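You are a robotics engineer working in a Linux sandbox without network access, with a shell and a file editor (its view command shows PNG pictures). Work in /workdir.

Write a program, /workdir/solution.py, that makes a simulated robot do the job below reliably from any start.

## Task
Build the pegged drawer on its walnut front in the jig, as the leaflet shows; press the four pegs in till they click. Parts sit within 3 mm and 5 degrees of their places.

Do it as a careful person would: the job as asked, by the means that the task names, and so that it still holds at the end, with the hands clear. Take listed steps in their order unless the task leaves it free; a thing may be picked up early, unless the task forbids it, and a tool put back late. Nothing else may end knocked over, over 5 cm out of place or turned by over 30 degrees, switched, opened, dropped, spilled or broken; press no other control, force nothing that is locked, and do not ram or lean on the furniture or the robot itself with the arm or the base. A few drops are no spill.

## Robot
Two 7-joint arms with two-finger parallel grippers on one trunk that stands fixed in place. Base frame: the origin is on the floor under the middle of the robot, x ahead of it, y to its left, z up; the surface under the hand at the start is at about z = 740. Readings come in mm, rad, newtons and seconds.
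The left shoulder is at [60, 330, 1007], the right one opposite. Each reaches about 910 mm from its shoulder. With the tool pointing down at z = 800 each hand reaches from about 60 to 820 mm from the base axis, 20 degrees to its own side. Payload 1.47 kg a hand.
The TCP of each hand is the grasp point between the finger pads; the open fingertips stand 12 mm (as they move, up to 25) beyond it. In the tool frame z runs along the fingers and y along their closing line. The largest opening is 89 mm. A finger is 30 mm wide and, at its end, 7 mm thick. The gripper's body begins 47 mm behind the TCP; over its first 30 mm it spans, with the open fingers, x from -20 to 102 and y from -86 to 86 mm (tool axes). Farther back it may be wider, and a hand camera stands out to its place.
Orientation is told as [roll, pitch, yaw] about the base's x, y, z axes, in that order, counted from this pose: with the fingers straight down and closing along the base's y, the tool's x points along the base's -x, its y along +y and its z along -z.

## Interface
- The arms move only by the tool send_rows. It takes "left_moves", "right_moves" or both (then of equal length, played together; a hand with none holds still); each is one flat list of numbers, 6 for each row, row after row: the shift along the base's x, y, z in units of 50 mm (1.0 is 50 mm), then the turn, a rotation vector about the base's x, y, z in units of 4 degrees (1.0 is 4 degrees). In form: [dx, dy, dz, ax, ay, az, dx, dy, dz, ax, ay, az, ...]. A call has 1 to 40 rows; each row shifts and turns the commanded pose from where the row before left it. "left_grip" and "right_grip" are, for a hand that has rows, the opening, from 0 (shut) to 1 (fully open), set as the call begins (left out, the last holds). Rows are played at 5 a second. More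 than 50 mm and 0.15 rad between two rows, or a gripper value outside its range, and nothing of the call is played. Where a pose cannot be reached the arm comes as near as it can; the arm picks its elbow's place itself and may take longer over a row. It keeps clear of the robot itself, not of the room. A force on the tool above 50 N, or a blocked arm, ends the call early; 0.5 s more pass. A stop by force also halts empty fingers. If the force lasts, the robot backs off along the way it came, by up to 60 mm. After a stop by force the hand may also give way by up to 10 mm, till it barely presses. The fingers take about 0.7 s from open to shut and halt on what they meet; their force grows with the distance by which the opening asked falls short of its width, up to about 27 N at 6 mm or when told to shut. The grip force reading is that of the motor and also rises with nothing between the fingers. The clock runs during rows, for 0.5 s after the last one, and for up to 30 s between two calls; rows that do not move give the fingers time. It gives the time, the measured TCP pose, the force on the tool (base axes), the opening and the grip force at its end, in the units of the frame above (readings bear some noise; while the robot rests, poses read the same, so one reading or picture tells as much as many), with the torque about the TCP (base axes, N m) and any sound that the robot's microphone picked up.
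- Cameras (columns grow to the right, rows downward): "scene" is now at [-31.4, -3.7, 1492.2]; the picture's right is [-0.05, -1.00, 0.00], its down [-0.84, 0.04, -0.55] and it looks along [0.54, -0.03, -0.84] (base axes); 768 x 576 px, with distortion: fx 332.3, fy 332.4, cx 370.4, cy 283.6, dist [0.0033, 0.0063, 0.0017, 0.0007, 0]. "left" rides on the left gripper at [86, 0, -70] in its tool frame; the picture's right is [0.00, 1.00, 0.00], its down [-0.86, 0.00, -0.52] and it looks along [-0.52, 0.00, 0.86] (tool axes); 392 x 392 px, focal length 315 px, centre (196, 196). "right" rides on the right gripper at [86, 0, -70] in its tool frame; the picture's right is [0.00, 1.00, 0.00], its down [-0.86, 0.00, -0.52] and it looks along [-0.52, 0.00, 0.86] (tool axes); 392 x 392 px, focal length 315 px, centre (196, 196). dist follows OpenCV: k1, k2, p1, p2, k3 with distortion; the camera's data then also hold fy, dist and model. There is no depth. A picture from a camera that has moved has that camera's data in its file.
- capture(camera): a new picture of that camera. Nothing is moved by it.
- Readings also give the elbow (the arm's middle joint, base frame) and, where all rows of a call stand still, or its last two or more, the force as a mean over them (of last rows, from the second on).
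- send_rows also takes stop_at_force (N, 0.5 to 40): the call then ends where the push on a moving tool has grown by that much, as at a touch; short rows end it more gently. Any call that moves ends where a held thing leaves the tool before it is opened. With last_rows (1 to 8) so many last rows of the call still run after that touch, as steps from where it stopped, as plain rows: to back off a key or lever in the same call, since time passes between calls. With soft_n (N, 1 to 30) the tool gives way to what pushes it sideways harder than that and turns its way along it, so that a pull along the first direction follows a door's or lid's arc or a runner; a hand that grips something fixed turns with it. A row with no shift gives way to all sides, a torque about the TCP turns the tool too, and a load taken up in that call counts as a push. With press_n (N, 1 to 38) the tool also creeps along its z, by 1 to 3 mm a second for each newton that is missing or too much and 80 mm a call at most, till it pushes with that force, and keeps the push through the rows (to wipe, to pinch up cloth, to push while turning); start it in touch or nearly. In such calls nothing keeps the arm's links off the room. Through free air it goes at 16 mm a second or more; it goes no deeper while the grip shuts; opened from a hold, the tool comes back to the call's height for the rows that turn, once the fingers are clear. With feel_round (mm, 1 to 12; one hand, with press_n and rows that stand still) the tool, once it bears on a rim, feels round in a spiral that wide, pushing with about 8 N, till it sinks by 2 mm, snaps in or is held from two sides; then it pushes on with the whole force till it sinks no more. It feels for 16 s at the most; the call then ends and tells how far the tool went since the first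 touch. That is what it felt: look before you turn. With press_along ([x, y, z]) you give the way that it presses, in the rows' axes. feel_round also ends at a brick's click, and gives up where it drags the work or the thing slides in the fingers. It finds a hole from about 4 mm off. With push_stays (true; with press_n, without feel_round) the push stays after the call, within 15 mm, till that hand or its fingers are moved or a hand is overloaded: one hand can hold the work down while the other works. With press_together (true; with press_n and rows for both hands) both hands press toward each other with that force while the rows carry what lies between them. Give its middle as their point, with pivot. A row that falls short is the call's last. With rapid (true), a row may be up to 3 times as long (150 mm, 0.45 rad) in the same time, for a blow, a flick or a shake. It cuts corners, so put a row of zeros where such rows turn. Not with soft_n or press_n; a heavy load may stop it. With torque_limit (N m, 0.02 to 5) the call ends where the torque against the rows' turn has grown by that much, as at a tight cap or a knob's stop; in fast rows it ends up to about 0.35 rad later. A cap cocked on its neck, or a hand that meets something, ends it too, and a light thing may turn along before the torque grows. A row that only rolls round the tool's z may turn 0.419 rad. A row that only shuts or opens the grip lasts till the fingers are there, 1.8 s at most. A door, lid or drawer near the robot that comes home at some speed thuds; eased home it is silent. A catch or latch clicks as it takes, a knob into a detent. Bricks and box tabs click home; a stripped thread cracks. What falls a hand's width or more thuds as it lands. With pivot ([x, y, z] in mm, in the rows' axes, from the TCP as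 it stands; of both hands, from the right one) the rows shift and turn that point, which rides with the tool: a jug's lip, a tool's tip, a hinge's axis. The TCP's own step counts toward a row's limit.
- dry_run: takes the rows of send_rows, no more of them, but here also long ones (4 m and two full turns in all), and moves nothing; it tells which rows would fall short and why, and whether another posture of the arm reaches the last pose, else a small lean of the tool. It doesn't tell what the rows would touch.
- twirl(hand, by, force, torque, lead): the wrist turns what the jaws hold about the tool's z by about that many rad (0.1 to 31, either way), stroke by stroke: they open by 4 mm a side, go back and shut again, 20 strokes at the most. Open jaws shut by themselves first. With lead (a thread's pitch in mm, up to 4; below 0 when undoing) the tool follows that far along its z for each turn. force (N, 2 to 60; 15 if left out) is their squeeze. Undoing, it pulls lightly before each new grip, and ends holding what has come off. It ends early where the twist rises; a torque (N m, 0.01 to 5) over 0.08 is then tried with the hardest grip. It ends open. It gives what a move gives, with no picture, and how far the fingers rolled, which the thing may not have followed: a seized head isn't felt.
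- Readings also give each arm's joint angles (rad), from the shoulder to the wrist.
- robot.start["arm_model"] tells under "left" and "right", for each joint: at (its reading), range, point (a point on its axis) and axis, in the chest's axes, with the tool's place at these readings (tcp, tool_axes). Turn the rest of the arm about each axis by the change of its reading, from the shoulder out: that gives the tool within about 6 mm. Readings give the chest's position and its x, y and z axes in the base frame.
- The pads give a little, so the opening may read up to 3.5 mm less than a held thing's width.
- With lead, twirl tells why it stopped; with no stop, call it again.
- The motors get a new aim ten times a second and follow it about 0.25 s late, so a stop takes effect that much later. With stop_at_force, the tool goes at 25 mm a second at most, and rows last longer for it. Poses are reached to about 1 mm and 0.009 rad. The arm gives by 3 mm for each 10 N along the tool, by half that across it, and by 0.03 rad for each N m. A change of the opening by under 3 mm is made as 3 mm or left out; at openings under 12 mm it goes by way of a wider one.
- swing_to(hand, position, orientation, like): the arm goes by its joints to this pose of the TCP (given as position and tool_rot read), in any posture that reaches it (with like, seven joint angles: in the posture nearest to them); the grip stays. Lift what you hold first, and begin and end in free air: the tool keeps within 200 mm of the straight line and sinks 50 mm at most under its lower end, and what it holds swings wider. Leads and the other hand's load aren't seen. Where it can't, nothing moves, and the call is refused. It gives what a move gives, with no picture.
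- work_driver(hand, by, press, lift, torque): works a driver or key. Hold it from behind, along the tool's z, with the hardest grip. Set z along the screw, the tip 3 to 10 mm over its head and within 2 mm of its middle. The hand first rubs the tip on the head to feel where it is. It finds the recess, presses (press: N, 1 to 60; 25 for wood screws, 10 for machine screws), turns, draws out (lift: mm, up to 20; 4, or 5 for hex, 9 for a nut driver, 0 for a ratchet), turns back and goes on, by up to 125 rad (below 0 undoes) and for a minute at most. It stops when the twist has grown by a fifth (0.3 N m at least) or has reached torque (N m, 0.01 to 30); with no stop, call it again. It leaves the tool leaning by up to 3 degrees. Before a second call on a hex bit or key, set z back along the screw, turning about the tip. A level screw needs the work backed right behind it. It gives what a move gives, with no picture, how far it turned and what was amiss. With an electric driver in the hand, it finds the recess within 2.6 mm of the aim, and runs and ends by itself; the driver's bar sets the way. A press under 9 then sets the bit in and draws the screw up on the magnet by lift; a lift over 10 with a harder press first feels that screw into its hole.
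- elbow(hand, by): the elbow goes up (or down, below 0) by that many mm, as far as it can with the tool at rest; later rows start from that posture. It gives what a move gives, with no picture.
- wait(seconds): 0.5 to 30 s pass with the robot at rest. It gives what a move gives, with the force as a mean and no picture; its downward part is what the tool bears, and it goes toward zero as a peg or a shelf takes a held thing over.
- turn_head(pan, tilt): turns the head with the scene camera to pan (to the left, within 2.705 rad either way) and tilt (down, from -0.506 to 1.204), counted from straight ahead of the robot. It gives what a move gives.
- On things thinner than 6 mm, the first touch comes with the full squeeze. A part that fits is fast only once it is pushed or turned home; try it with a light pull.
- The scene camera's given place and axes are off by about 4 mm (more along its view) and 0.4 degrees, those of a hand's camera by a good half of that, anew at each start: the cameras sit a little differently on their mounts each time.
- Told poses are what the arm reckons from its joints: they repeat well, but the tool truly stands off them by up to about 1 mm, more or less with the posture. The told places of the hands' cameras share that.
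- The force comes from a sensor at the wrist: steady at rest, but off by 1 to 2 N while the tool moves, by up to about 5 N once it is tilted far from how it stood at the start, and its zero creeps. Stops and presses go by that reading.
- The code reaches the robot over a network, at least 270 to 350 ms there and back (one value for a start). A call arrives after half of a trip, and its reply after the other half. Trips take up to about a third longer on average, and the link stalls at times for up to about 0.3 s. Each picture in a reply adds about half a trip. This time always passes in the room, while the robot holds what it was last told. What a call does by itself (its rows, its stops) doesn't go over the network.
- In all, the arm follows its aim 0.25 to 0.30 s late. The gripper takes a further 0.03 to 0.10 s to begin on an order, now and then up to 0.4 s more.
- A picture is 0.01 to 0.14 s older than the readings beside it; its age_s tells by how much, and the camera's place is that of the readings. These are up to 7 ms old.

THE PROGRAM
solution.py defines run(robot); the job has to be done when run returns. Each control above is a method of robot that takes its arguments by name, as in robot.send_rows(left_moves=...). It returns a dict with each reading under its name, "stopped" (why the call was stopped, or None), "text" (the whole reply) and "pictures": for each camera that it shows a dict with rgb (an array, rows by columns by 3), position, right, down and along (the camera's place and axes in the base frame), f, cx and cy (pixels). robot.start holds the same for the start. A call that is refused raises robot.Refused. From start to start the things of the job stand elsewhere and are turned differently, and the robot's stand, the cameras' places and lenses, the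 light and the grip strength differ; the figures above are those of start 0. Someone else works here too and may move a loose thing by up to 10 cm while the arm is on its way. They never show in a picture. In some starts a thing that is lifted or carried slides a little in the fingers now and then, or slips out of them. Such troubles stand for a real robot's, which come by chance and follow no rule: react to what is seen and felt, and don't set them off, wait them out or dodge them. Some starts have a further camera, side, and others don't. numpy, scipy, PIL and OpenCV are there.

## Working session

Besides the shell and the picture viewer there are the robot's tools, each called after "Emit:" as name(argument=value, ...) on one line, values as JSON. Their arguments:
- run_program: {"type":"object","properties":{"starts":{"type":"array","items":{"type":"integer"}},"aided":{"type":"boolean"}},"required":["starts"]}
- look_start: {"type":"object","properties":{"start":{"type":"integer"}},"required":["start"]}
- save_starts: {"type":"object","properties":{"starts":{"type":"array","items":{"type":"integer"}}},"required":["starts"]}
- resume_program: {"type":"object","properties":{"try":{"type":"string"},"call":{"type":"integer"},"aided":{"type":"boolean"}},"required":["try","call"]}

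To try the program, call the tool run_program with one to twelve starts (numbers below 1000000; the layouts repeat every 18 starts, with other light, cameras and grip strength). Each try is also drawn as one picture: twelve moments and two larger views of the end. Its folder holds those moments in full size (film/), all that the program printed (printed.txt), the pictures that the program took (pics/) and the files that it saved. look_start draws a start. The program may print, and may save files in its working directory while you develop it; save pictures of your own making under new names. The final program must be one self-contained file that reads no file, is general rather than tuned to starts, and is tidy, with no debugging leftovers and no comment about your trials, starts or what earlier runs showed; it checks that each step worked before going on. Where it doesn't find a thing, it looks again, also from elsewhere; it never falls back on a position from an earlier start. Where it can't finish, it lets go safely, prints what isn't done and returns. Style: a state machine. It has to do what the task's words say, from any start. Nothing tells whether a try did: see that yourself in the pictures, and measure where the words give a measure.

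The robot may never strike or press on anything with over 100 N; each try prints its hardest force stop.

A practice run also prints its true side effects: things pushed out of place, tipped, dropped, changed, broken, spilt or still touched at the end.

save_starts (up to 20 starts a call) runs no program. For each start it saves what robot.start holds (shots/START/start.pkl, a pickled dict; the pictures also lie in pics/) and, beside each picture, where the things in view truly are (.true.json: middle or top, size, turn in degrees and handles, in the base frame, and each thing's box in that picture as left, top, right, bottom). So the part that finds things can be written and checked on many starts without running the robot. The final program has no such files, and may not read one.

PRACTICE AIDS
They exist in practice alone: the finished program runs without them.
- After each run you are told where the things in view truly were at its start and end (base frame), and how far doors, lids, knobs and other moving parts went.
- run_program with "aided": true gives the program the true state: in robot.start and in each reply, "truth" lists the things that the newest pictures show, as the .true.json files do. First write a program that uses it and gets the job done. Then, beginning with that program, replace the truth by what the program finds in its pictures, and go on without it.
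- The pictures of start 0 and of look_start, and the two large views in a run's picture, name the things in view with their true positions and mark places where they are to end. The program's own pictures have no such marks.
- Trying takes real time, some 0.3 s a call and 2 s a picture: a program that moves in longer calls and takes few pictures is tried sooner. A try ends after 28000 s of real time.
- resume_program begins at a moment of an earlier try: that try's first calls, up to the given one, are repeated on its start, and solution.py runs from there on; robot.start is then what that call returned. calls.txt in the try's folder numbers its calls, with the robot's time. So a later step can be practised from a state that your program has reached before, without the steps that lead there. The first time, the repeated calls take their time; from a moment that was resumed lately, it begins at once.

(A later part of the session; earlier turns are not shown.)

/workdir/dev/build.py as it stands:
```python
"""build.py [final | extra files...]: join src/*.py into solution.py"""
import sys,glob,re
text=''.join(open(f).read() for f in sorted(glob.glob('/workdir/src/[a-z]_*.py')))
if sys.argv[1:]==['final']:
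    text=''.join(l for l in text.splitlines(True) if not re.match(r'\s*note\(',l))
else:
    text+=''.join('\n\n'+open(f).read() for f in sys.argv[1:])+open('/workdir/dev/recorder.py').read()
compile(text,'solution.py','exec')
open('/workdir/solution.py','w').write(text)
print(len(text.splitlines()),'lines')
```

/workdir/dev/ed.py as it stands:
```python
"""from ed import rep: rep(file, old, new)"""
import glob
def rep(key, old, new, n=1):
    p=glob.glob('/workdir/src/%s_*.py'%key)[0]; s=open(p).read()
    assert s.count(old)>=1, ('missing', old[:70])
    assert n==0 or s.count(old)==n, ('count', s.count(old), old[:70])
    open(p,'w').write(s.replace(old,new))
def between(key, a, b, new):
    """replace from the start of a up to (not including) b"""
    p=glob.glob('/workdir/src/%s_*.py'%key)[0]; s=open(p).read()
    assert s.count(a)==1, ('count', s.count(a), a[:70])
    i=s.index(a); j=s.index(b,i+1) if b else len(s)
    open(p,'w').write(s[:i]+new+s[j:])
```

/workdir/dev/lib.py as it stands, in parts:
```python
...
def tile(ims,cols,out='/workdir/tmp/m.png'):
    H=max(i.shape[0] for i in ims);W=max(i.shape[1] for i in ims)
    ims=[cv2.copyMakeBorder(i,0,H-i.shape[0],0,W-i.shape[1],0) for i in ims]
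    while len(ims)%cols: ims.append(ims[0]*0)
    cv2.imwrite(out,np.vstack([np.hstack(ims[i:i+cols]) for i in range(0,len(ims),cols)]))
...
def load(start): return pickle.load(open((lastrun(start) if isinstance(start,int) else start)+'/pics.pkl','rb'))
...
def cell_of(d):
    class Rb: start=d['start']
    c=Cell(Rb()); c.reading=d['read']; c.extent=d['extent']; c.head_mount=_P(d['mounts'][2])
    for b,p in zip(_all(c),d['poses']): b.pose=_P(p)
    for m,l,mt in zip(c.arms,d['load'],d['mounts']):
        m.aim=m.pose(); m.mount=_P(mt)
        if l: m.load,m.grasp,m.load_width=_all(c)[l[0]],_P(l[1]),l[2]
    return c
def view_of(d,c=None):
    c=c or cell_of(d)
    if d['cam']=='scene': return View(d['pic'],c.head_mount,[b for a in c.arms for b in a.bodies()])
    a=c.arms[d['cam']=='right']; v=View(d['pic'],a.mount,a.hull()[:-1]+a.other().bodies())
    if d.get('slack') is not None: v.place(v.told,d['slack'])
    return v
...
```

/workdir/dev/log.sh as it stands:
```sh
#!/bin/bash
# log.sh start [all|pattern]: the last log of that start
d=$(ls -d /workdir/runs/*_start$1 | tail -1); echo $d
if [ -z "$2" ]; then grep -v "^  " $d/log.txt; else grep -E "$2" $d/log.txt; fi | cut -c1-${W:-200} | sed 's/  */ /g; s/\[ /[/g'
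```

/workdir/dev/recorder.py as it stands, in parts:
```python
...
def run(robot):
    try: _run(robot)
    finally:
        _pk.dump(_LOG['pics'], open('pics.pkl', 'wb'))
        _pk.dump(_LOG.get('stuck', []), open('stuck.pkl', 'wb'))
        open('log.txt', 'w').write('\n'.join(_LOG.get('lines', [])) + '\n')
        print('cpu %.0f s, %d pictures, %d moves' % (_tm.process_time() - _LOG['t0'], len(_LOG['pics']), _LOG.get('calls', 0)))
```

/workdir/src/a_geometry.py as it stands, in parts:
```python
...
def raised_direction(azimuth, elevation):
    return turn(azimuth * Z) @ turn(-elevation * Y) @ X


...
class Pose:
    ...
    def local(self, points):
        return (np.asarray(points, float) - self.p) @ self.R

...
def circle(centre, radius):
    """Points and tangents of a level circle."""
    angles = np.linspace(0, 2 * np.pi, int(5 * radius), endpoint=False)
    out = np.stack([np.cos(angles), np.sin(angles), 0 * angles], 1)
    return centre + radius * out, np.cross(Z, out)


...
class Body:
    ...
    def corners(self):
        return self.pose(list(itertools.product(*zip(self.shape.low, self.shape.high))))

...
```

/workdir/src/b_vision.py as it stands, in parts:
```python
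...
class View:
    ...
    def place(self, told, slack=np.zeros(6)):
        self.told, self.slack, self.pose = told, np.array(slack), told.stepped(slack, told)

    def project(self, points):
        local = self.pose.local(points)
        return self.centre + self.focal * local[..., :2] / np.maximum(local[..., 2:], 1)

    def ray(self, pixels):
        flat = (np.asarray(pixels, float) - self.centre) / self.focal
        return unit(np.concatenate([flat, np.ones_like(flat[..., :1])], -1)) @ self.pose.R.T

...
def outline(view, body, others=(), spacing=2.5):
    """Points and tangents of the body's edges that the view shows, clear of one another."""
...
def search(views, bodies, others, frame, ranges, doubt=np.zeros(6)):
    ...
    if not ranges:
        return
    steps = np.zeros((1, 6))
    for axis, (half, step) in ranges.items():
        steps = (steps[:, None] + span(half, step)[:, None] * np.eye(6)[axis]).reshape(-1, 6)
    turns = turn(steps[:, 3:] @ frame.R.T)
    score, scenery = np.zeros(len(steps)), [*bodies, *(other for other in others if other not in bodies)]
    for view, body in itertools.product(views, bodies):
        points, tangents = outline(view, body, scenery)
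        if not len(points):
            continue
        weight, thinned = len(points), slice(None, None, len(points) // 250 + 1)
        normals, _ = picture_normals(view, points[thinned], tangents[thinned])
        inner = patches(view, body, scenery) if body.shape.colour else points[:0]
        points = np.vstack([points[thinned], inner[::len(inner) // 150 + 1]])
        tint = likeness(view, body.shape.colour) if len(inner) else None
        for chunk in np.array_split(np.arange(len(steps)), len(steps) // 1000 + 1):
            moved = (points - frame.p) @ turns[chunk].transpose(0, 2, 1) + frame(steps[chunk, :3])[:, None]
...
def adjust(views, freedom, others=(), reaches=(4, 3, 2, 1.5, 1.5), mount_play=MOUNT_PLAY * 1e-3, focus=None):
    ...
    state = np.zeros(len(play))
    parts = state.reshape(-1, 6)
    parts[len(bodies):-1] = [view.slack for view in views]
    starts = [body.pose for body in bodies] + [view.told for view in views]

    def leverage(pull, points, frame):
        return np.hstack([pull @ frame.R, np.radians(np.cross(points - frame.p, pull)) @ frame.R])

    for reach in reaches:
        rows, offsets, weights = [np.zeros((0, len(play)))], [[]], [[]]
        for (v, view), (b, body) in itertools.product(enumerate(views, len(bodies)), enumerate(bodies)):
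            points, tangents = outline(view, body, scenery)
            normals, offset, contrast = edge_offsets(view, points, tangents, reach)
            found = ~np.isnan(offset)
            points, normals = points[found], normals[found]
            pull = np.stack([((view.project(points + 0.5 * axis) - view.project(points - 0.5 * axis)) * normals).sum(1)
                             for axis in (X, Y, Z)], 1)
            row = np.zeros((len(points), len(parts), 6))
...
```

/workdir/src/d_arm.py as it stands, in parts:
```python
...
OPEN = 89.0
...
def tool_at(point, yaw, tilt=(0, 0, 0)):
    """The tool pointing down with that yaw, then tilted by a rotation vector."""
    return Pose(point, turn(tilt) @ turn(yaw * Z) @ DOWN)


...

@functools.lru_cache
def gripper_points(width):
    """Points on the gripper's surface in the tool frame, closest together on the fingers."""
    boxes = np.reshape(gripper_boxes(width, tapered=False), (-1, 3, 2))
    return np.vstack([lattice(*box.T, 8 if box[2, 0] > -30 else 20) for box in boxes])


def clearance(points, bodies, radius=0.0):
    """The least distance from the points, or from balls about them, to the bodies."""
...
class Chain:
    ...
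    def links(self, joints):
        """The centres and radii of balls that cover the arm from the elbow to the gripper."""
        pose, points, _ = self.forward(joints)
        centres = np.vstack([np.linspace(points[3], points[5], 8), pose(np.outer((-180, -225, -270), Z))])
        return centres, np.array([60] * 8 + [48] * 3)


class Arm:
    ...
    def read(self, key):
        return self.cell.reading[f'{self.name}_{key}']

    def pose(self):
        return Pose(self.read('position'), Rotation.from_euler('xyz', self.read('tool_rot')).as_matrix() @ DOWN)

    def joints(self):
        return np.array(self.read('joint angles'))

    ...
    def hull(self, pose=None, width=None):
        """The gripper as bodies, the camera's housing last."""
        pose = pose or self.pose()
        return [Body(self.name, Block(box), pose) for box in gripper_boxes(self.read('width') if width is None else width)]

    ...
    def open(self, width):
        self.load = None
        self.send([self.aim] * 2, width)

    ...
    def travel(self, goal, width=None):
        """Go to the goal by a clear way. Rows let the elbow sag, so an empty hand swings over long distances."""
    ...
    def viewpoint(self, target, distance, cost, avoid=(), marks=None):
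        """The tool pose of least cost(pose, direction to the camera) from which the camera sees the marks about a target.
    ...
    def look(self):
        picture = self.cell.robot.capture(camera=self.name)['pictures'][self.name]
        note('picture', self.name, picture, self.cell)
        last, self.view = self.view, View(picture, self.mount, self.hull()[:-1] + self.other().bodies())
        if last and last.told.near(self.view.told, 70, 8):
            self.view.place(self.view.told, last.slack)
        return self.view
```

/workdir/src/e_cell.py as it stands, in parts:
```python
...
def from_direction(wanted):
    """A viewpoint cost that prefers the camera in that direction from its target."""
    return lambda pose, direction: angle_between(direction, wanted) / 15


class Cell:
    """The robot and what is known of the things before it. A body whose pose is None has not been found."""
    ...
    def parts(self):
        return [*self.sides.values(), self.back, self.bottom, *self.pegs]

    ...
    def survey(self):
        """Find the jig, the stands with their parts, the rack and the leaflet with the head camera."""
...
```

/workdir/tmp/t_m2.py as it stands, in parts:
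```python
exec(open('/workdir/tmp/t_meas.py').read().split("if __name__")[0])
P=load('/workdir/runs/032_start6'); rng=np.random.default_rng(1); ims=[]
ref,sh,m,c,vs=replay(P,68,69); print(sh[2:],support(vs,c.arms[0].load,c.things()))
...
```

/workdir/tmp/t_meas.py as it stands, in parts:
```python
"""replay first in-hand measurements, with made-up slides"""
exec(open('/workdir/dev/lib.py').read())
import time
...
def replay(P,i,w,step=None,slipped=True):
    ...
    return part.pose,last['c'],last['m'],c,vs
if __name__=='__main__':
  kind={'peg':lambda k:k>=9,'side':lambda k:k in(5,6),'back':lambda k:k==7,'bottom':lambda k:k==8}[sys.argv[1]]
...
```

```bash
cd /workdir; cat /tmp/bash_jobs.1000/eee5a51d2834/stdout; cat tmp/o2.txt; ps aux | grep python | head -5; uptime; python3 -c "
import numpy; print(numpy.__version__)"; echo $OMP_NUM_THREADS $OPENBLAS_NUM_THREADS
```

```text
(np.float64(0.7016129032258065), 124, np.float64(0.7176470588235294), np.float64(0.15294117647058825)) 22.72518292886599
agent     7304  0.0  0.0   4320  2652 ?        S    19:56   0:00 grep python
 19:56:59 up  6:20,  0 users,  load average: 3.37, 3.25, 2.56
2.3.5
```

```bash
cd /workdir; kill -- -$(cat /tmp/bash_jobs.1000/eee5a51d2834/pid); python3 - <<'E'
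import sys; sys.path.insert(0,'/workdir/dev')
from ed import *
rep('b',"""    for reach in reaches:
        rows, offsets""","""    @functools.lru_cache
    def edges(view, body, place):
        \"\"\"The visible edges in the body's axes, found anew only when it has moved to another place.\"\"\"
        points, tangents = outline(view, body, scenery)
        return body.pose.local(points), tangents @ body.pose.R

    for reach in reaches:
        rows, offsets""")
rep('b',"""            points, tangents = outline(view, body, scenery)
            normals, offset, contrast""","""            points, tangents = edges(view, body, tuple(np.round(parts[b] / 1.5)))
            points, tangents = body.pose(points), tangents @ body.pose.R.T
            normals, offset, contrast""")
E
cat > tmp/t_prof.py <<'E'
exec(open('/workdir/tmp/t_meas.py').read().split("if __name__")[0])
import cProfile,pstats
P=load('/workdir/runs/032_start6')
cProfile.run('r=replay(P,68,69)','/workdir/tmp/prof'); print(r[1][2:])
pstats.Stats('/workdir/tmp/prof').sort_stats('cumtime').print_stats(14)
E
python3 tmp/t_prof.py | cut -c1-130 | grep -v "^$" | head -22
```

```text
(np.float64(0.7016129032258065), 124, np.float64(0.7176470588235294), np.float64(0.15294117647058825))
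Tue Dec 29 19:57:17 2026    /workdir/tmp/prof
         692572 function calls (692556 primitive calls) in 4.582 seconds
   Ordered by: cumulative time
   List reduced from 359 to 14 due to restriction <14>
   ncalls  tottime  percall  cumtime  percall filename:lineno(function)
        1    0.000    0.000    4.582    4.582 {built-in method builtins.exec}
        1    0.000    0.000    4.581    4.581 <string>:1(<module>)
        1    0.000    0.000    4.581    4.581 <string>:8(replay)
        1    0.000    0.000    4.572    4.572 <string>:1547(measure)
       10    0.000    0.000    3.955    0.395 {built-in method builtins.max}
        6    0.000    0.000    3.955    0.659 <string>:1574(<genexpr>)
        5    0.001    0.000    3.955    0.791 <string>:1563(fit)
       12    0.120    0.010    3.929    0.327 <string>:466(adjust)
      158    0.065    0.000    3.146    0.020 <string>:379(outline)
      180    0.004    0.000    3.022    0.017 <string>:336(shows)
      126    0.001    0.000    3.005    0.024 <string>:483(edges)
      180    0.080    0.000    2.996    0.017 <string>:355(in_sight)
    61560    1.819    0.000    1.819    0.000 {method 'reduce' of 'numpy.ufunc' objects}
     3429    0.239    0.000    1.580    0.000 <string>:179(passage)
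```

```bash
cd /workdir; export OMP_NUM_THREADS=1 OPENBLAS_NUM_THREADS=1; timeout 400 python3 tmp/t_meas.py peg 0 4 7 | cut -d']' -f2- > tmp/o2.txt & timeout 400 python3 tmp/t_meas.py peg 6 8 14| cut -d']' -f2- ; wait; cat tmp/o2.txt; python3 dev/build.py
```

```text
 2 share 0.83 col 0.91 0.07 errs [0.1 0.1 1.8] 3.7s
 2 share 0.81 col 0.83 0.03 errs [0. 0. 0.] 2.3s
 2 share 0.70 col 0.72 0.15 errs [0. 0. 0.] 4.3s
 2 share 0.76 col 0.72 0.13 errs [0.  0.1 0. ] 3.3s
 2 share 0.81 col 0.83 0.07 errs [0.1 1.7 0.2] 2.8s
 2 share 0.54 col 0.78 0.14 errs [0.1 0.1 0.1] 4.4s
 2 share 0.76 col 0.84 0.09 errs [0.9 0.1 0.9] 3.1s
 2 share 0.77 col 0.73 0.02 errs [0. 0. 0.] 2.6s
 2 share 0.73 col 0.77 0.08 errs [1.4 0.  1.6] 2.7s
 2 share 0.66 col 0.80 0.00 errs [0.2 0.  0.4] 1.6s
 2 share 0.69 col 0.72 0.18 errs [0.  0.  0.1] 3.6s
 2 share 0.64 col 0.71 0.16 errs [0.1 0.3 0.3] 2.2s
 2 share 0.85 col 0.88 0.04 errs [0.  0.1 0. ] 3.5s
 2 share 0.81 col 0.70 0.04 errs [0.1 0.1 0. ] 2.7s
 2 share 0.68 col 0.74 0.07 errs [0.3 1.3 0.5] 3.3s
 2 share 0.80 col 0.84 0.07 errs [0. 0. 0.] 3.1s
 2 share 0.74 col 0.81 0.06 errs [0. 0. 0.] 3.8s
 2 share 0.87 col 0.76 0.11 errs [0.  0.1 0.1] 3.2s
 2 share 0.74 col 0.75 0.13 errs [0.2 0.1 0.1] 3.5s
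 2 share 0.79 col 0.85 0.05 errs [0.  0.  1.7] 3.2s
 2 share 0.75 col 0.74 0.13 errs [0. 0. 0.] 4.2s
 2 share 0.82 col 0.79 0.08 errs [0.1 0.  0.1] 3.5s
2283 lines
```

Emit:
run_program(starts=[5,6,9,10,11,12,13,14,15,16,17,21])

```text
start 5: the program ran to its end; ended at 1273 s after 614 calls; force stops 8, the hardest at 70 N; side effects: none; picture: runs/033_start5/film.png
truly, at the start (base frame, mm): left maple side middle [515.0, 215.0, 832.0], turned -90.0 degrees; right maple side middle [515.0, 145.0, 831.0], turned -90.0 degrees; housed maple back middle [439.0, -514.0, 748.0], turned 81.0 degrees; sliding plywood bottom middle [528.0, -410.0, 835.0], turned -90.0 degrees; button peg middle [380.0, 234.0, 763.0], turned -90.0 degrees; button peg middle [380.0, 198.0, 763.0], turned -90.0 degrees; button peg middle [380.0, 162.0, 763.0], turned -90.0 degrees; button peg middle [380.0, 126.0, 763.0], turned -90.0 degrees; grooved drawer front middle [480.0, -100.0, 761.0], turned -90.0 degrees; leaflet middle [797.0, -51.0, 873.0], turned -98.0 degrees
truly, at the end (base frame, mm): left maple side middle [486.0, 7.0, 847.0], turned -90.0 degrees; right maple side middle [484.0, -208.0, 846.0], turned -90.0 degrees; housed maple back middle [477.0, -100.0, 925.0], turned -90.0 degrees; sliding plywood bottom middle [528.0, -410.0, 835.0], turned -90.0 degrees; button peg middle [501.0, 74.0, 746.0], turned 102.0 degrees; button peg middle [466.0, 7.0, 923.0], turned -90.0 degrees; button peg middle [492.0, -208.0, 923.0], turned -91.0 degrees; button peg middle [464.0, -207.0, 923.0], turned -111.0 degrees
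seat: the peg slipped out of the fingers
shift: the left hand was stopped on its way
shift: the left hand was stopped on its way
shift: the left hand was stopped on its way
shift: the left hand was stopped on its way
shift: the left hand was stopped on its way
shift: the left hand was stopped on its way
shift: the left hand was stopped on its way
shift: the left hand was stopped on its way
Not done: peg, bottom.
cpu 196 s, 118 pictures, 345 moves

start 6: the program ran to its end; ended at 1870 s after 998 calls; force stops 7, the hardest at 78 N; side effects: none; picture: runs/033_start6/film.png
truly, at the start (base frame, mm): left maple side middle [465.0, 365.0, 832.0], turned -90.0 degrees; right maple side middle [465.0, 295.0, 831.0], turned -90.0 degrees; housed maple back middle [299.0, -75.0, 748.0], turned 103.0 degrees; sliding plywood bottom middle [478.0, -260.0, 835.0], turned -90.0 degrees; button peg middle [343.0, 425.0, 745.0], turned -139.0 degrees; button peg middle [330.0, 348.0, 763.0], turned -90.0 degrees; button peg middle [330.0, 312.0, 763.0], turned -90.0 degrees; button peg middle [330.0, 276.0, 763.0], turned -90.0 degrees; grooved drawer front middle [430.0, 50.0, 761.0], turned -90.0 degrees; leaflet middle [622.0, 156.0, 873.0], turned -88.0 degrees
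truly, at the end (base frame, mm): left maple side middle [434.0, 158.0, 847.0], turned -90.0 degrees; right maple side middle [436.0, -57.0, 846.0], turned -89.0 degrees; housed maple back middle [427.0, 50.0, 925.0], turned -89.0 degrees; sliding plywood bottom middle [476.0, -260.0, 835.0], turned -90.0 degrees; button peg middle [444.0, -57.0, 924.0], turned -179.0 degrees; button peg middle [414.0, 157.0, 923.0], turned -69.0 degrees; button peg middle [416.0, -57.0, 924.0], turned -121.0 degrees; button peg middle [459.0, -122.0, 745.0], turned -85.0 degrees
seat: cannot see how the peg sits in the fingers
seat: cannot see how the peg sits in the fingers
seat: cannot see how the peg sits in the fingers
press: the peg does not click home
seat: the peg does not go in
seat: the peg does not go in
press: the peg does not click home
press: the peg does not click home
shift: the right hand was stopped on its way
shift: the right hand was stopped on its way
shift: the right hand was stopped on its way
shift: the right hand was stopped on its way
shift: the right hand was stopped on its way
shift: the right hand was stopped on its way
shift: the right hand was stopped on its way
Not done: peg, bottom.
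cpu 328 s, 286 pictures, 548 moves

start 9: the program ran to its end; ended at 1195 s after 497 calls; force stops 0; side effects: none; picture: runs/033_start9/film.png
truly, at the start (base frame, mm): left maple side middle [515.0, 315.0, 832.0], turned -90.0 degrees; right maple side middle [515.0, 245.0, 831.0], turned -90.0 degrees; housed maple back middle [410.0, -435.0, 748.0], turned 56.0 degrees; sliding plywood bottom middle [528.0, -310.0, 835.0], turned -90.0 degrees; button peg middle [380.0, 334.0, 763.0], turned -90.0 degrees; button peg middle [380.0, 298.0, 763.0], turned -90.0 degrees; button peg middle [380.0, 262.0, 763.0], turned -90.0 degrees; button peg middle [366.0, 55.0, 745.0], turned 124.0 degrees; grooved drawer front middle [480.0, 0.0, 761.0], turned -90.0 degrees; leaflet middle [686.0, 120.0, 873.0], turned -89.0 degrees
truly, at the end (base frame, mm): left maple side middle [485.0, 107.0, 847.0], turned -90.0 degrees; right maple side middle [484.0, -108.0, 846.0], turned -90.0 degrees; housed maple back middle [477.0, 0.0, 924.0], turned -90.0 degrees; sliding plywood bottom middle [528.0, -310.0, 835.0], turned -90.0 degrees; button peg middle [465.0, 107.0, 923.0], turned -90.0 degrees; button peg middle [493.0, -107.0, 923.0], turned -91.0 degrees; button peg middle [465.0, -107.0, 923.0], turned -90.0 degrees; button peg middle [290.0, 33.0, 745.0], turned 110.0 degrees
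shift: the left hand has no clear way
shift: the left hand has no clear way
shift: the left hand has no clear way
shift: the left hand has no clear way
shift: the left hand has no clear way
seat: the left hand has no clear way
seat: the left hand has no clear way
Not done: peg, bottom.
cpu 571 s, 106 pictures, 282 moves

start 10: the program ran to its end; ended at 1521 s after 683 calls; force stops 0; side effects: none; picture: runs/033_start10/film.png
truly, at the start (base frame, mm): left maple side middle [465.0, 265.0, 832.0], turned -90.0 degrees; right maple side middle [465.0, 195.0, 831.0], turned -90.0 degrees; housed maple back middle [349.0, -430.0, 748.0], turned -127.0 degrees; sliding plywood bottom middle [478.0, -360.0, 835.0], turned -90.0 degrees; button peg middle [330.0, 284.0, 763.0], turned -90.0 degrees; button peg middle [330.0, 248.0, 763.0], turned -90.0 degrees; button peg middle [330.0, 212.0, 763.0], turned -90.0 degrees; button peg middle [330.0, 176.0, 763.0], turned -90.0 degrees; leaflet middle [694.0, 199.0, 873.0], turned -81.0 degrees; grooved drawer front middle [430.0, -50.0, 761.0], turned -90.0 degrees
truly, at the end (base frame, mm): left maple side middle [436.0, 57.0, 847.0], turned -90.0 degrees; right maple side middle [435.0, -158.0, 846.0], turned -90.0 degrees; housed maple back middle [427.0, -50.0, 925.0], turned -90.0 degrees; sliding plywood bottom middle [459.0, -51.0, 852.0], turned -90.0 degrees; button peg middle [416.0, 57.0, 923.0], turned -91.0 degrees; button peg middle [443.0, -158.0, 923.0], turned -90.0 degrees; button peg middle [415.0, -158.0, 923.0], turned -90.0 degrees; button peg middle [444.0, 57.0, 923.0], turned 26.0 degrees
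take: the back is not where it was
seat: cannot see how the peg sits in the fingers
seat: cannot see how the peg sits in the fingers
seat: cannot see how the peg sits in the fingers
seat: the peg slipped out of the fingers
seat: cannot see how the peg sits in the fingers
seat: cannot see how the peg sits in the fingers
The drawer is built.
cpu 293 s, 148 pictures, 389 moves

start 11: the program ran to its end; ended at 1246 s after 557 calls; force stops 0; side effects: none; picture: runs/033_start11/film.png
truly, at the start (base frame, mm): left maple side middle [465.0, 315.0, 832.0], turned -90.0 degrees; right maple side middle [465.0, 245.0, 831.0], turned -90.0 degrees; housed maple back middle [335.0, -284.0, 748.0], turned 27.0 degrees; sliding plywood bottom middle [478.0, -310.0, 835.0], turned -90.0 degrees; button peg middle [330.0, 334.0, 763.0], turned -90.0 degrees; button peg middle [330.0, 298.0, 763.0], turned -90.0 degrees; button peg middle [330.0, 262.0, 763.0], turned -90.0 degrees; button peg middle [326.0, 195.0, 745.0], turned 92.0 degrees; grooved drawer front middle [430.0, 0.0, 761.0], turned -90.0 degrees; leaflet middle [690.0, 44.0, 873.0], turned -100.0 degrees
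truly, at the end (base frame, mm): left maple side middle [435.0, 107.0, 847.0], turned -90.0 degrees; right maple side middle [435.0, -108.0, 846.0], turned -90.0 degrees; housed maple back middle [427.0, 0.0, 925.0], turned -90.0 degrees; sliding plywood bottom middle [459.0, 0.0, 852.0], turned -90.0 degrees; button peg middle [415.0, 107.0, 923.0], turned -90.0 degrees; button peg middle [444.0, -108.0, 923.0], turned -90.0 degrees; button peg middle [416.0, -108.0, 923.0], turned -90.0 degrees; button peg middle [443.0, 107.0, 923.0], turned -136.0 degrees
shift: neither hand can get at the peg as it lies
The drawer is built.
cpu 291 s, 122 pictures, 316 moves

start 12: the program ran to its end; ended at 1100 s after 482 calls; force stops 0; side effects: none; picture: runs/033_start12/film.png
truly, at the start (base frame, mm): left maple side middle [515.0, 265.0, 832.0], turned -90.0 degrees; right maple side middle [515.0, 195.0, 831.0], turned -90.0 degrees; housed maple back middle [647.0, -109.0, 748.0], turned -105.0 degrees; sliding plywood bottom middle [528.0, -360.0, 835.0], turned -90.0 degrees; button peg middle [380.0, 284.0, 763.0], turned -90.0 degrees; button peg middle [380.0, 248.0, 763.0], turned -90.0 degrees; button peg middle [380.0, 212.0, 763.0], turned -90.0 degrees; button peg middle [380.0, 176.0, 763.0], turned -90.0 degrees; grooved drawer front middle [480.0, -50.0, 761.0], turned -90.0 degrees; leaflet middle [832.0, 28.0, 873.0], turned -90.0 degrees
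truly, at the end (base frame, mm): right maple side middle [485.0, -158.0, 846.0], turned -90.0 degrees; housed maple back middle [477.0, -50.0, 924.0], turned -90.0 degrees; sliding plywood bottom middle [528.0, -360.0, 835.0], turned -90.0 degrees; button peg middle [291.0, 51.0, 745.0], turned 88.0 degrees; button peg middle [493.0, -158.0, 923.0], turned -9.0 degrees; button peg middle [465.0, -158.0, 923.0], turned -107.0 degrees; grooved drawer front middle [480.0, -50.0, 761.0], turned -90.0 degrees
take: the back is not where it was
seat: the peg slipped out of the fingers
shift: the fingers missed the peg
seat: the left hand has no clear way
seat: the left hand has no clear way
find: the left hand has no clear way
find: the left hand has no clear way
finish: the left hand has no clear way
Not done: peg, bottom.
cpu 277 s, 100 pictures, 278 moves

start 13: the program ran to its end; ended at 925 s after 436 calls; force stops 0; side effects: none; picture: runs/033_start13/film.png
truly, at the start (base frame, mm): left maple side middle [465.0, 365.0, 832.0], turned -90.0 degrees; right maple side middle [465.0, 295.0, 831.0], turned -90.0 degrees; housed maple back middle [293.0, -71.0, 748.0], turned -70.0 degrees; sliding plywood bottom middle [478.0, -260.0, 835.0], turned -90.0 degrees; button peg middle [330.0, 384.0, 763.0], turned -90.0 degrees; button peg middle [330.0, 348.0, 763.0], turned -90.0 degrees; button peg middle [330.0, 312.0, 763.0], turned -90.0 degrees; button peg middle [330.0, 240.0, 745.0], turned 72.0 degrees; grooved drawer front middle [430.0, 50.0, 761.0], turned -90.0 degrees; leaflet middle [725.0, 169.0, 873.0], turned -89.0 degrees
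truly, at the end (base frame, mm): left maple side middle [435.0, 157.0, 846.0], turned -90.0 degrees; right maple side middle [435.0, -58.0, 846.0], turned -90.0 degrees; housed maple back middle [428.0, 50.0, 924.0], turned -90.0 degrees; sliding plywood bottom middle [459.0, 50.0, 852.0], turned -90.0 degrees; button peg middle [415.0, 157.0, 923.0], turned -90.0 degrees; button peg middle [444.0, -58.0, 923.0], turned -90.0 degrees; button peg middle [416.0, -58.0, 923.0], turned -90.0 degrees; button peg middle [443.0, 158.0, 923.0], turned 91.0 degrees
The drawer is built.
cpu 149 s, 104 pictures, 245 moves

start 14: the program ran to its end; ended at 1538 s after 805 calls; force stops 0; side effects: none; picture: runs/033_start14/film.png
truly, at the start (base frame, mm): left maple side middle [615.0, 115.0, 832.0], turned -90.0 degrees; right maple side middle [615.0, 45.0, 831.0], turned -90.0 degrees; housed maple back middle [484.0, -586.0, 748.0], turned -27.0 degrees; sliding plywood bottom middle [628.0, -510.0, 835.0], turned -90.0 degrees; button peg middle [470.0, 172.0, 745.0], turned 90.0 degrees; button peg middle [480.0, 98.0, 763.0], turned -90.0 degrees; button peg middle [480.0, 62.0, 763.0], turned -90.0 degrees; button peg middle [480.0, 26.0, 763.0], turned -90.0 degrees; grooved drawer front middle [580.0, -200.0, 761.0], turned -90.0 degrees
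truly, at the end (base frame, mm): left maple side middle [585.0, -92.0, 847.0], turned -90.0 degrees; right maple side middle [585.0, -307.0, 846.0], turned -90.0 degrees; housed maple back middle [577.0, -200.0, 924.0], turned -90.0 degrees; sliding plywood bottom middle [628.0, -510.0, 835.0], turned -90.0 degrees; button peg middle [589.0, -95.0, 944.0], turned -164.0 degrees; button peg middle [565.0, -92.0, 923.0], turned -90.0 degrees; button peg middle [593.0, -307.0, 923.0], turned -90.0 degrees; button peg middle [565.0, -307.0, 923.0], turned -90.0 degrees
press: the peg does not click home
find: cannot find the peg
find: cannot find the peg
find: cannot find the peg
find: cannot find the peg
find: cannot find the peg
Not done: peg, bottom.
cpu 259 s, 173 pictures, 429 moves

start 15: the program ran to its end; ended at 421 s after 208 calls; force stops 0; side effects: none; picture: runs/033_start15/film.png
truly, at the start (base frame, mm): left maple side middle [615.0, 265.0, 832.0], turned -90.0 degrees; right maple side middle [615.0, 195.0, 831.0], turned -90.0 degrees; housed maple back middle [510.0, -407.0, 748.0], turned 76.0 degrees; sliding plywood bottom middle [628.0, -360.0, 835.0], turned -90.0 degrees; button peg middle [419.0, 271.0, 745.0], turned -45.0 degrees; button peg middle [480.0, 248.0, 763.0], turned -90.0 degrees; button peg middle [480.0, 212.0, 763.0], turned -90.0 degrees; button peg middle [480.0, 176.0, 763.0], turned -90.0 degrees; grooved drawer front middle [580.0, -50.0, 761.0], turned -90.0 degrees; leaflet middle [823.0, 239.0, 873.0], turned -100.0 degrees
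truly, at the end (base frame, mm): left maple side middle [585.0, 57.0, 847.0], turned -90.0 degrees; right maple side middle [584.0, -158.0, 846.0], turned -90.0 degrees; housed maple back middle [576.0, -50.0, 925.0], turned -90.0 degrees; sliding plywood bottom middle [628.0, -360.0, 835.0], turned -90.0 degrees; button peg middle [419.0, 271.0, 745.0], turned -45.0 degrees; button peg middle [480.0, 212.0, 763.0], turned -90.0 degrees; button peg middle [564.0, -158.0, 923.0], turned -59.0 degrees; grooved drawer front middle [580.0, -50.0, 761.0], turned -90.0 degrees
check: the peg does not sit right
find: the left hand has no clear way
find: the left hand has no clear way
find: the left hand has no clear way
find: the left hand has no clear way
find: the left hand has no clear way
find: the left hand has no clear way
find: the left hand has no clear way
finish: the left hand has no clear way
Not done: peg, peg, peg, peg, bottom.
cpu 113 s, 55 pictures, 110 moves

start 16: the program ran to its end; ended at 813 s after 399 calls; force stops 0; side effects: none; picture: runs/033_start16/film.png
truly, at the start (base frame, mm): left maple side middle [515.0, 265.0, 832.0], turned -90.0 degrees; right maple side middle [515.0, 195.0, 831.0], turned -90.0 degrees; housed maple back middle [612.0, -164.0, 748.0], turned -87.0 degrees; sliding plywood bottom middle [528.0, -360.0, 835.0], turned -90.0 degrees; button peg middle [380.0, 284.0, 763.0], turned -90.0 degrees; button peg middle [380.0, 248.0, 763.0], turned -90.0 degrees; button peg middle [380.0, 212.0, 763.0], turned -90.0 degrees; button peg middle [380.0, 176.0, 763.0], turned -90.0 degrees; grooved drawer front middle [480.0, -50.0, 761.0], turned -90.0 degrees
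truly, at the end (base frame, mm): left maple side middle [485.0, 58.0, 847.0], turned -90.0 degrees; right maple side middle [485.0, -158.0, 846.0], turned -90.0 degrees; housed maple back middle [477.0, -50.0, 925.0], turned -90.0 degrees; sliding plywood bottom middle [509.0, -50.0, 852.0], turned -90.0 degrees; button peg middle [465.0, 58.0, 923.0], turned -116.0 degrees; button peg middle [493.0, 58.0, 923.0], turned -90.0 degrees; button peg middle [493.0, -158.0, 923.0], turned 0.0 degrees; button peg middle [465.0, -158.0, 923.0], turned -89.0 degrees
The drawer is built.
cpu 123 s, 100 pictures, 227 moves

start 17: the program ran to its end; ended at 1069 s after 501 calls; force stops 0; side effects: none; picture: runs/033_start17/film.png
truly, at the start (base frame, mm): left maple side middle [465.0, 315.0, 832.0], turned -90.0 degrees; right maple side middle [465.0, 245.0, 831.0], turned -90.0 degrees; housed maple back middle [342.0, -348.0, 748.0], turned -116.0 degrees; sliding plywood bottom middle [478.0, -310.0, 835.0], turned -90.0 degrees; button peg middle [257.0, 340.0, 745.0], turned -29.0 degrees; button peg middle [330.0, 298.0, 763.0], turned -90.0 degrees; button peg middle [330.0, 262.0, 763.0], turned -90.0 degrees; button peg middle [330.0, 226.0, 763.0], turned -90.0 degrees; grooved drawer front middle [430.0, 0.0, 761.0], turned -90.0 degrees; leaflet middle [646.0, 262.0, 873.0], turned -84.0 degrees
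truly, at the end (base frame, mm): left maple side middle [435.0, 107.0, 847.0], turned -90.0 degrees; right maple side middle [435.0, -108.0, 846.0], turned -90.0 degrees; housed maple back middle [427.0, -1.0, 925.0], turned -90.0 degrees; sliding plywood bottom middle [459.0, 0.0, 852.0], turned -90.0 degrees; button peg middle [443.0, 107.0, 923.0], turned 159.0 degrees; button peg middle [415.0, 107.0, 923.0], turned -90.0 degrees; button peg middle [443.0, -108.0, 923.0], turned -90.0 degrees; button peg middle [415.0, -108.0, 923.0], turned -91.0 degrees
take: the back is not where it was
The drawer is built.
cpu 263 s, 117 pictures, 281 moves

start 21: the program ran to its end; ended at 884 s after 424 calls; force stops 0; side effects: none; picture: runs/033_start21/film.png
truly, at the start (base frame, mm): left maple side middle [465.0, 315.0, 832.0], turned -90.0 degrees; right maple side middle [465.0, 245.0, 831.0], turned -90.0 degrees; housed maple back middle [330.0, -425.0, 748.0], turned -5.0 degrees; sliding plywood bottom middle [478.0, -310.0, 835.0], turned -90.0 degrees; button peg middle [330.0, 334.0, 763.0], turned -90.0 degrees; button peg middle [330.0, 298.0, 763.0], turned -90.0 degrees; button peg middle [330.0, 262.0, 763.0], turned -90.0 degrees; button peg middle [330.0, 226.0, 763.0], turned -90.0 degrees; grooved drawer front middle [430.0, 0.0, 761.0], turned -90.0 degrees; leaflet middle [712.0, 189.0, 873.0], turned -87.0 degrees
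truly, at the end (base frame, mm): left maple side middle [435.0, 107.0, 847.0], turned -90.0 degrees; right maple side middle [435.0, -108.0, 846.0], turned -90.0 degrees; housed maple back middle [427.0, 0.0, 925.0], turned -90.0 degrees; sliding plywood bottom middle [459.0, -1.0, 852.0], turned -90.0 degrees; button peg middle [415.0, 107.0, 923.0], turned -89.0 degrees; button peg middle [443.0, 107.0, 923.0], turned -90.0 degrees; button peg middle [444.0, -108.0, 923.0], turned -90.0 degrees; button peg middle [416.0, -108.0, 923.0], turned -90.0 degrees
The drawer is built.
cpu 134 s, 112 pictures, 237 moves
```

```bash
cd /workdir; grep -n "TROUBLE" runs/033_start5/log.txt | head -3; n=$(grep -n "TROUBLE the left hand was stopped" runs/033_start5/log.txt | head -1 | cut -d: -f1); sed -n "$((n-14)),$((n+2))p" runs/033_start5/log.txt | cut -c1-230 | sed 's/  */ /g'; echo; n=$(grep -n "TROUBLE the right hand was stopped" runs/033_start6/log.txt | head -1 | cut -d: -f1); sed -n "$((n-7)),$((n+1))p" runs/033_start6/log.txt | cut -c1-230 | sed 's/  */ /g'
```

```text
295:TROUBLE the peg slipped out of the fingers
479:TROUBLE the left hand was stopped on its way
511:TROUBLE the left hand was stopped on its way
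 swing l t=822.0 p=[ 526.7 113.8 1070.4] tilt=[-25.8 14.9] yaw=59.8 F=[-0.5, 0.2, 0.0] w=88.8 q=[ 0.2 0.2 0. 1.5 0.5 1.6 -1.9] 
 send l t=825.3 p=[526.2 113.7 831.4] tilt=[-26.4 15. ] yaw=60.2 F=[-0.4, -0.1, 0.3] w=88.8 q=[ 0.2 0.4 0.1 1.9 0.6 1. -2.2] 
 pic 89 left t=825
refit peg [515.28 84.61 743.37 45.18 -70.95 9.05] 0.97 66
refit peg [515.27 84.61 743.35 45.14 -70.97 9.01] 0.94 67
credible peg 0.94 67 1.00 0.00
refit peg [483.54 63.57 743.4 -99.46 -1.51 -97.73] 0.38 60
refit peg [483.54 63.61 743.4 -99.47 -1.5 -97.74] 0.40 60
credible peg 0.40 60 0.79 0.18
lies peg [19]
lies [515.27 84.61 743.35 45.14 -70.97 9.01]
 send l t=832.0 p=[ 526.1 113.5 1069.8] tilt=[-26.4 15. ] yaw=60.2 F=[-0.4, -0.1, 0.0] w=88.8 q=[ 0.1 0.2 0.1 1.5 0.5 1.6 -1.9] 
 swing l t=838.0 p=[ 468.9 73.8 1070.6] tilt=[-0.2 0.1] yaw=-75.0 F=[-0.7, 0.0, 0.0] w=88.8 q=[0.5 0. 0.1 1.7 0. 1.4 2.4] 
 send l t=841.2 p=[476.3 61.1 846.4] tilt=[-5.6 -3.7] yaw=-76.2 F=[-0.5, -1.5, 0.8] w=0.0 q=[0.5 0.2 0. 2.2 0.1 0.6 2.3] stopped in row 11 (left hand): the force on the tool passed its limit at 69 N (the reading 
TROUBLE the left hand was stopped on its way
 send l t=843.1 p=[477. 63.8 866. ] tilt=[-4.1 -3.4] yaw=-75.8 F=[-0.3, -0.2, 0.0] w=0.0 q=[0.5 0.2 0. 2.2 0. 0.7 2.3] 
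 send l t=846.6 p=[ 476.5 63.6 1070.3] tilt=[-4.1 -3.4] yaw=-75.8 F=[-0.4, -0.3, 0.2] w=0.0 q=[ 0.5 -0. 0. 1.8 0. 1.3 2.4] 

credible peg 0.82 39 0.90 0.01
refit peg [ 477.95 -118. 743.5 89.12 -35.91 -88.01] 0.62 34
refit peg [ 477.98 -118.16 743.5 89.09 -36.21 -88.27] 0.69 35
credible peg 0.69 35 0.86 0.10
lies peg [11, 7]
lies [ 440.01 -122.23 743.51 -41. 76.66 -45.69]
 send r t=1587.4 p=[ 430. -121.6 850.1] tilt=[ 0.5 -0.2] yaw=89.9 F=[-1.6, -0.9, 4.5] w=0.0 q=[0.4 0. 0.1 2.4 0. 0.7 2.1] stopped in row 15 (right hand): the force on the tool passed its limit at 52 N (the readin 
TROUBLE the right hand was stopped on its way
 send r t=1589.3 p=[ 430.1 -121.5 869.7] tilt=[ 0.2 -0.2] yaw=89.8 F=[0.4, -0.3, 0.5] w=0.0 q=[ 0.4 -0. 0.1 2.4 0. 0.8 2.1] 
```

```bash
cd /workdir; cat > dev/x_hull.py <<'E'
def run(robot):
    c = Cell(robot); L, R = c.arms
    c.survey()
    R.travel(tool_at((430, -120, 1000), 0), 0)
    L.travel(L.viewpoint(np.array([430, -120, 1110.]), 400, from_direction(raised_direction(90, 15))), OPEN)
    for yaw, w in ((0, 0), (90, 0), (-90, 0), (90, 89), (45, 0)):
        R.travel(tool_at((430, -120, 1000), yaw), w); L.look()
E
python3 dev/build.py dev/x_hull.py
```

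```text
2292 lines
```

Emit:
run_program(starts=[3])

```text
start 3: the program ran to its end; ended at 69 s after 34 calls; force stops 0; side effects: none; picture: runs/034_start3/film.png
truly, at the start (base frame, mm): left maple side middle [465.0, 315.0, 832.0], turned -90.0 degrees; right maple side middle [465.0, 245.0, 831.0], turned -90.0 degrees; housed maple back middle [330.0, -425.0, 748.0], turned -5.0 degrees; sliding plywood bottom middle [478.0, -310.0, 835.0], turned -90.0 degrees; button peg middle [330.0, 334.0, 763.0], turned -90.0 degrees; button peg middle [330.0, 298.0, 763.0], turned -90.0 degrees; button peg middle [330.0, 262.0, 763.0], turned -90.0 degrees; button peg middle [330.0, 226.0, 763.0], turned -90.0 degrees; grooved drawer front middle [430.0, 0.0, 761.0], turned -90.0 degrees; leaflet middle [712.0, 189.0, 873.0], turned -87.0 degrees
truly, at the end (base frame, mm): left maple side middle [465.0, 315.0, 832.0], turned -90.0 degrees; right maple side middle [465.0, 245.0, 831.0], turned -90.0 degrees; housed maple back middle [330.0, -425.0, 748.0], turned -5.0 degrees; sliding plywood bottom middle [478.0, -310.0, 835.0], turned -90.0 degrees; button peg middle [330.0, 334.0, 763.0], turned -90.0 degrees; button peg middle [330.0, 298.0, 763.0], turned -90.0 degrees; button peg middle [330.0, 262.0, 763.0], turned -90.0 degrees; button peg middle [330.0, 226.0, 763.0], turned -90.0 degrees; grooved drawer front middle [430.0, 0.0, 761.0], turned -90.0 degrees; leaflet middle [712.0, 189.0, 873.0], turned -87.0 degrees
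cpu 15 s, 6 pictures, 17 moves
```

```bash
cd /workdir; cat > tmp/t_hull.py <<'E'
exec(open('/workdir/dev/lib.py').read())
P=load('/workdir/runs/034_start3'); ims=[]
for i in map(int,sys.argv[1:]):
    d=P[i]; c=cell_of(d); v=view_of(d,c); a=c.arms[1]; s=1.8
    im=cv2.resize((255*(v.image[:,:,::-1]/255)**0.6).astype(np.uint8),None,fx=s,fy=s,interpolation=cv2.INTER_CUBIC)
    for b in a.hull():
        cv2.polylines(im,[cv2.convexHull(np.int32(v.project(b.corners())*s))],True,(0,0,255),1)
    for ce,r in zip(*a.chain.links(a.joints())):
        cv2.circle(im,tuple(np.int32(v.project(ce)*s)),int(r*v.focal[0]/v.pose.local(ce)[2]*s),(255,255,0),1)
    print(i,a.pose().local(v.pose.p))
    if v.pose.R[2,1]>0: im=im[::-1,::-1].copy()
    ims.append(im)
tile(ims,len(ims))
E
python3 tmp/t_hull.py 1 2
```

```text
1 [  28.9   379.37 -244.65]
2 [-378.84   30.61 -245.25]
```

View /workdir/tmp/m.png

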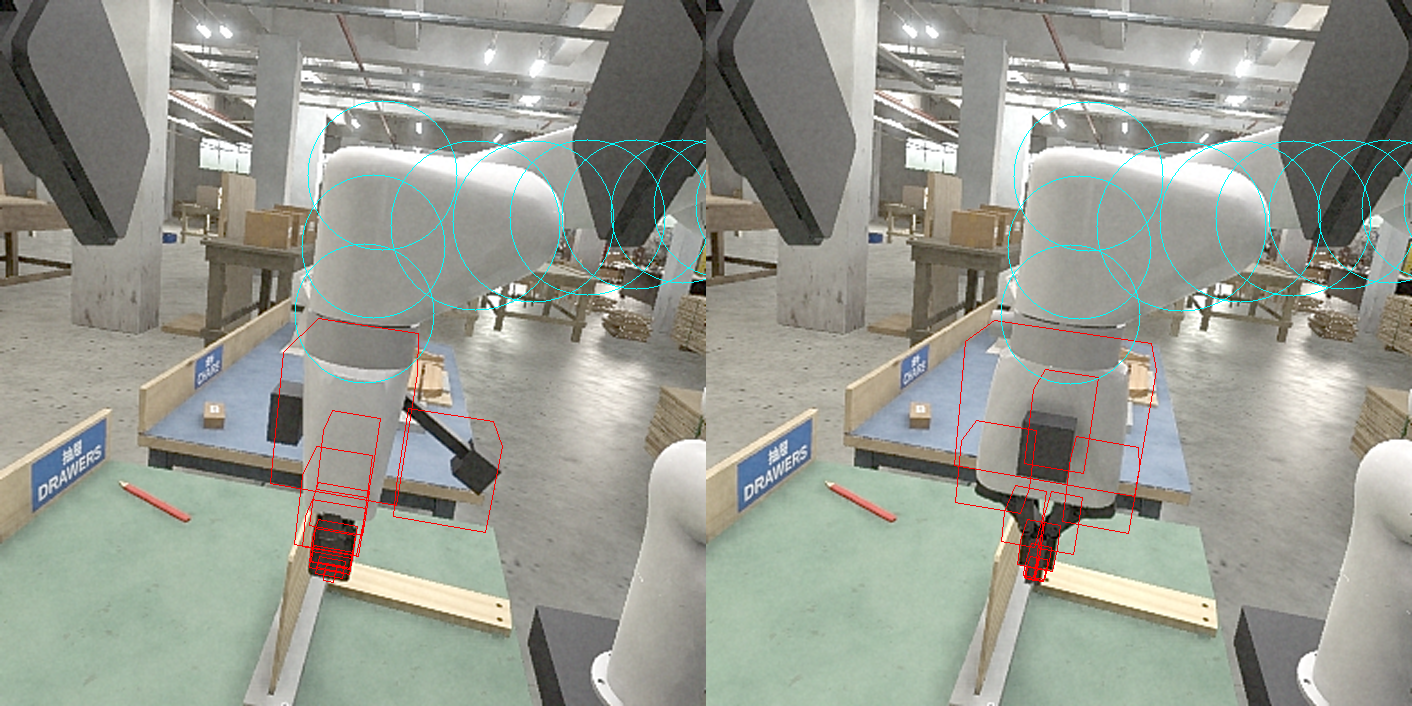

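```bash
cd /workdir; cat > tmp/t_h2.py <<'E'
exec(open('/workdir/dev/lib.py').read())
P=load('/workdir/runs/034_start3')
def loc(i,px,axis,val):
    d=P[i]; c=cell_of(d); v=view_of(d,c); t=c.arms[1].pose(); px=np.array(px)/1.8
    if v.pose.R[2,1]>0: px=391-px
    e=t.local(v.pose.p); r=v.ray(px)@t.R
    return e+r*(val-e[axis])/r[axis]
for px in ((268,395),(272,440),(298,444),(405,398),(500,470),(482,493),(305,365),(410,372),(303,500),(372,505)): print(px,loc(1,px,1,17 if px[0]<300 or px[0]>480 else 0))
for px in ((1020,425),(1075,428),(1018,478),(1068,482)): print(px,loc(2,(px[0]-706,px[1]),0,-53))
for px in ((975,487),(1115,510),(985,420),(1125,420)): print(px,loc(2,(px[0]-706,px[1]),0,0))
E
python3 tmp/t_h2.py; for s in 9 12 15; do W=170 dev/log.sh $s "^(TROUBLE|stuck|plan peg|makes|sits peg|no watcher)" | awk '!s[$0]++' | tail -8; done
```

```text
(268, 395) [ -55.11   17.   -116.06]
(272, 440) [-49.3   17.   -83.82]
(298, 444) [-30.8   17.   -84.03]
(405, 398) [  37.69    0.   -123.6 ]
(500, 470) [107.43  17.   -89.24]
(482, 493) [ 98.74  17.   -70.51]
(305, 365) [ -34.8     0.   -136.26]
(410, 372) [  38.33    0.   -142.67]
(303, 500) [-25.26   0.   -32.88]
(372, 505) [ 25.91   0.   -38.42]
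(1020, 425) [ -53.    -16.   -114.94]
(1075, 428) [ -53.     17.85 -118.78]
(1018, 478) [-53.   -13.36 -79.47]
(1068, 482) [-53.    18.25 -82.55]
(975, 487) [  0.   -51.78 -39.36]
(1115, 510) [  0.    52.97 -40.45]
(985, 420) [  0.   -49.31 -93.2 ]
(1125, 420) [   0.     49.61 -110.05]
stuck left [380.24 80.62 797.03 173.87 -46.59 0. ]
plan peg left 5.94 [15.68 -10.58 34.99 -114.08 34.89 102.72]
stuck left [380.35 80.71 796.99 173.87 -46.59 0. ]
plan peg left 5.94 [16.02 -10.04 34.99 -115.33 33.15 103.84]
plan peg right 7.21 [-18.9 0.68 34.99 1.74 95.99 -1.57]
makes way left
plan peg left 9.24 [8.24 20.81 36.48 67.88 -99.9 42.41]
stuck left [500.01 128.93 988.4 67.87 -100.07 43.11]
plan peg left 6.00 [-8.5 16.94 34.99 52.5 85.07 -47.27]
plan peg left 9.33 [-18.92 1.11 34.99 2.82 95.97 -2.54]
plan peg left 9.22 [11.25 19.59 36.27 59.95 -103.58 37.46]
makes way right
stuck left [504.06 77.76 989.55 59.94 -103.94 37.96]
TROUBLE the left hand has no clear way
stuck left [318.2 50.5 1070. 176.87 -0.8 -31.18]
stuck left [318.1 50.8 1070. 176.87 -0.8 -31.18]
/workdir/runs/033_start15
plan peg left 5.43 [-1.75 3.03 54. 148.44 -85.7 19.54]
makes way right
sits peg [-0.15 -0.56 1.09 -0.45 0.23 0.06]
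TROUBLE the peg does not sit right
stuck left [539.78 -138.75 1070. 150.43 -88.59 13.13]
TROUBLE the left hand has no clear way
```

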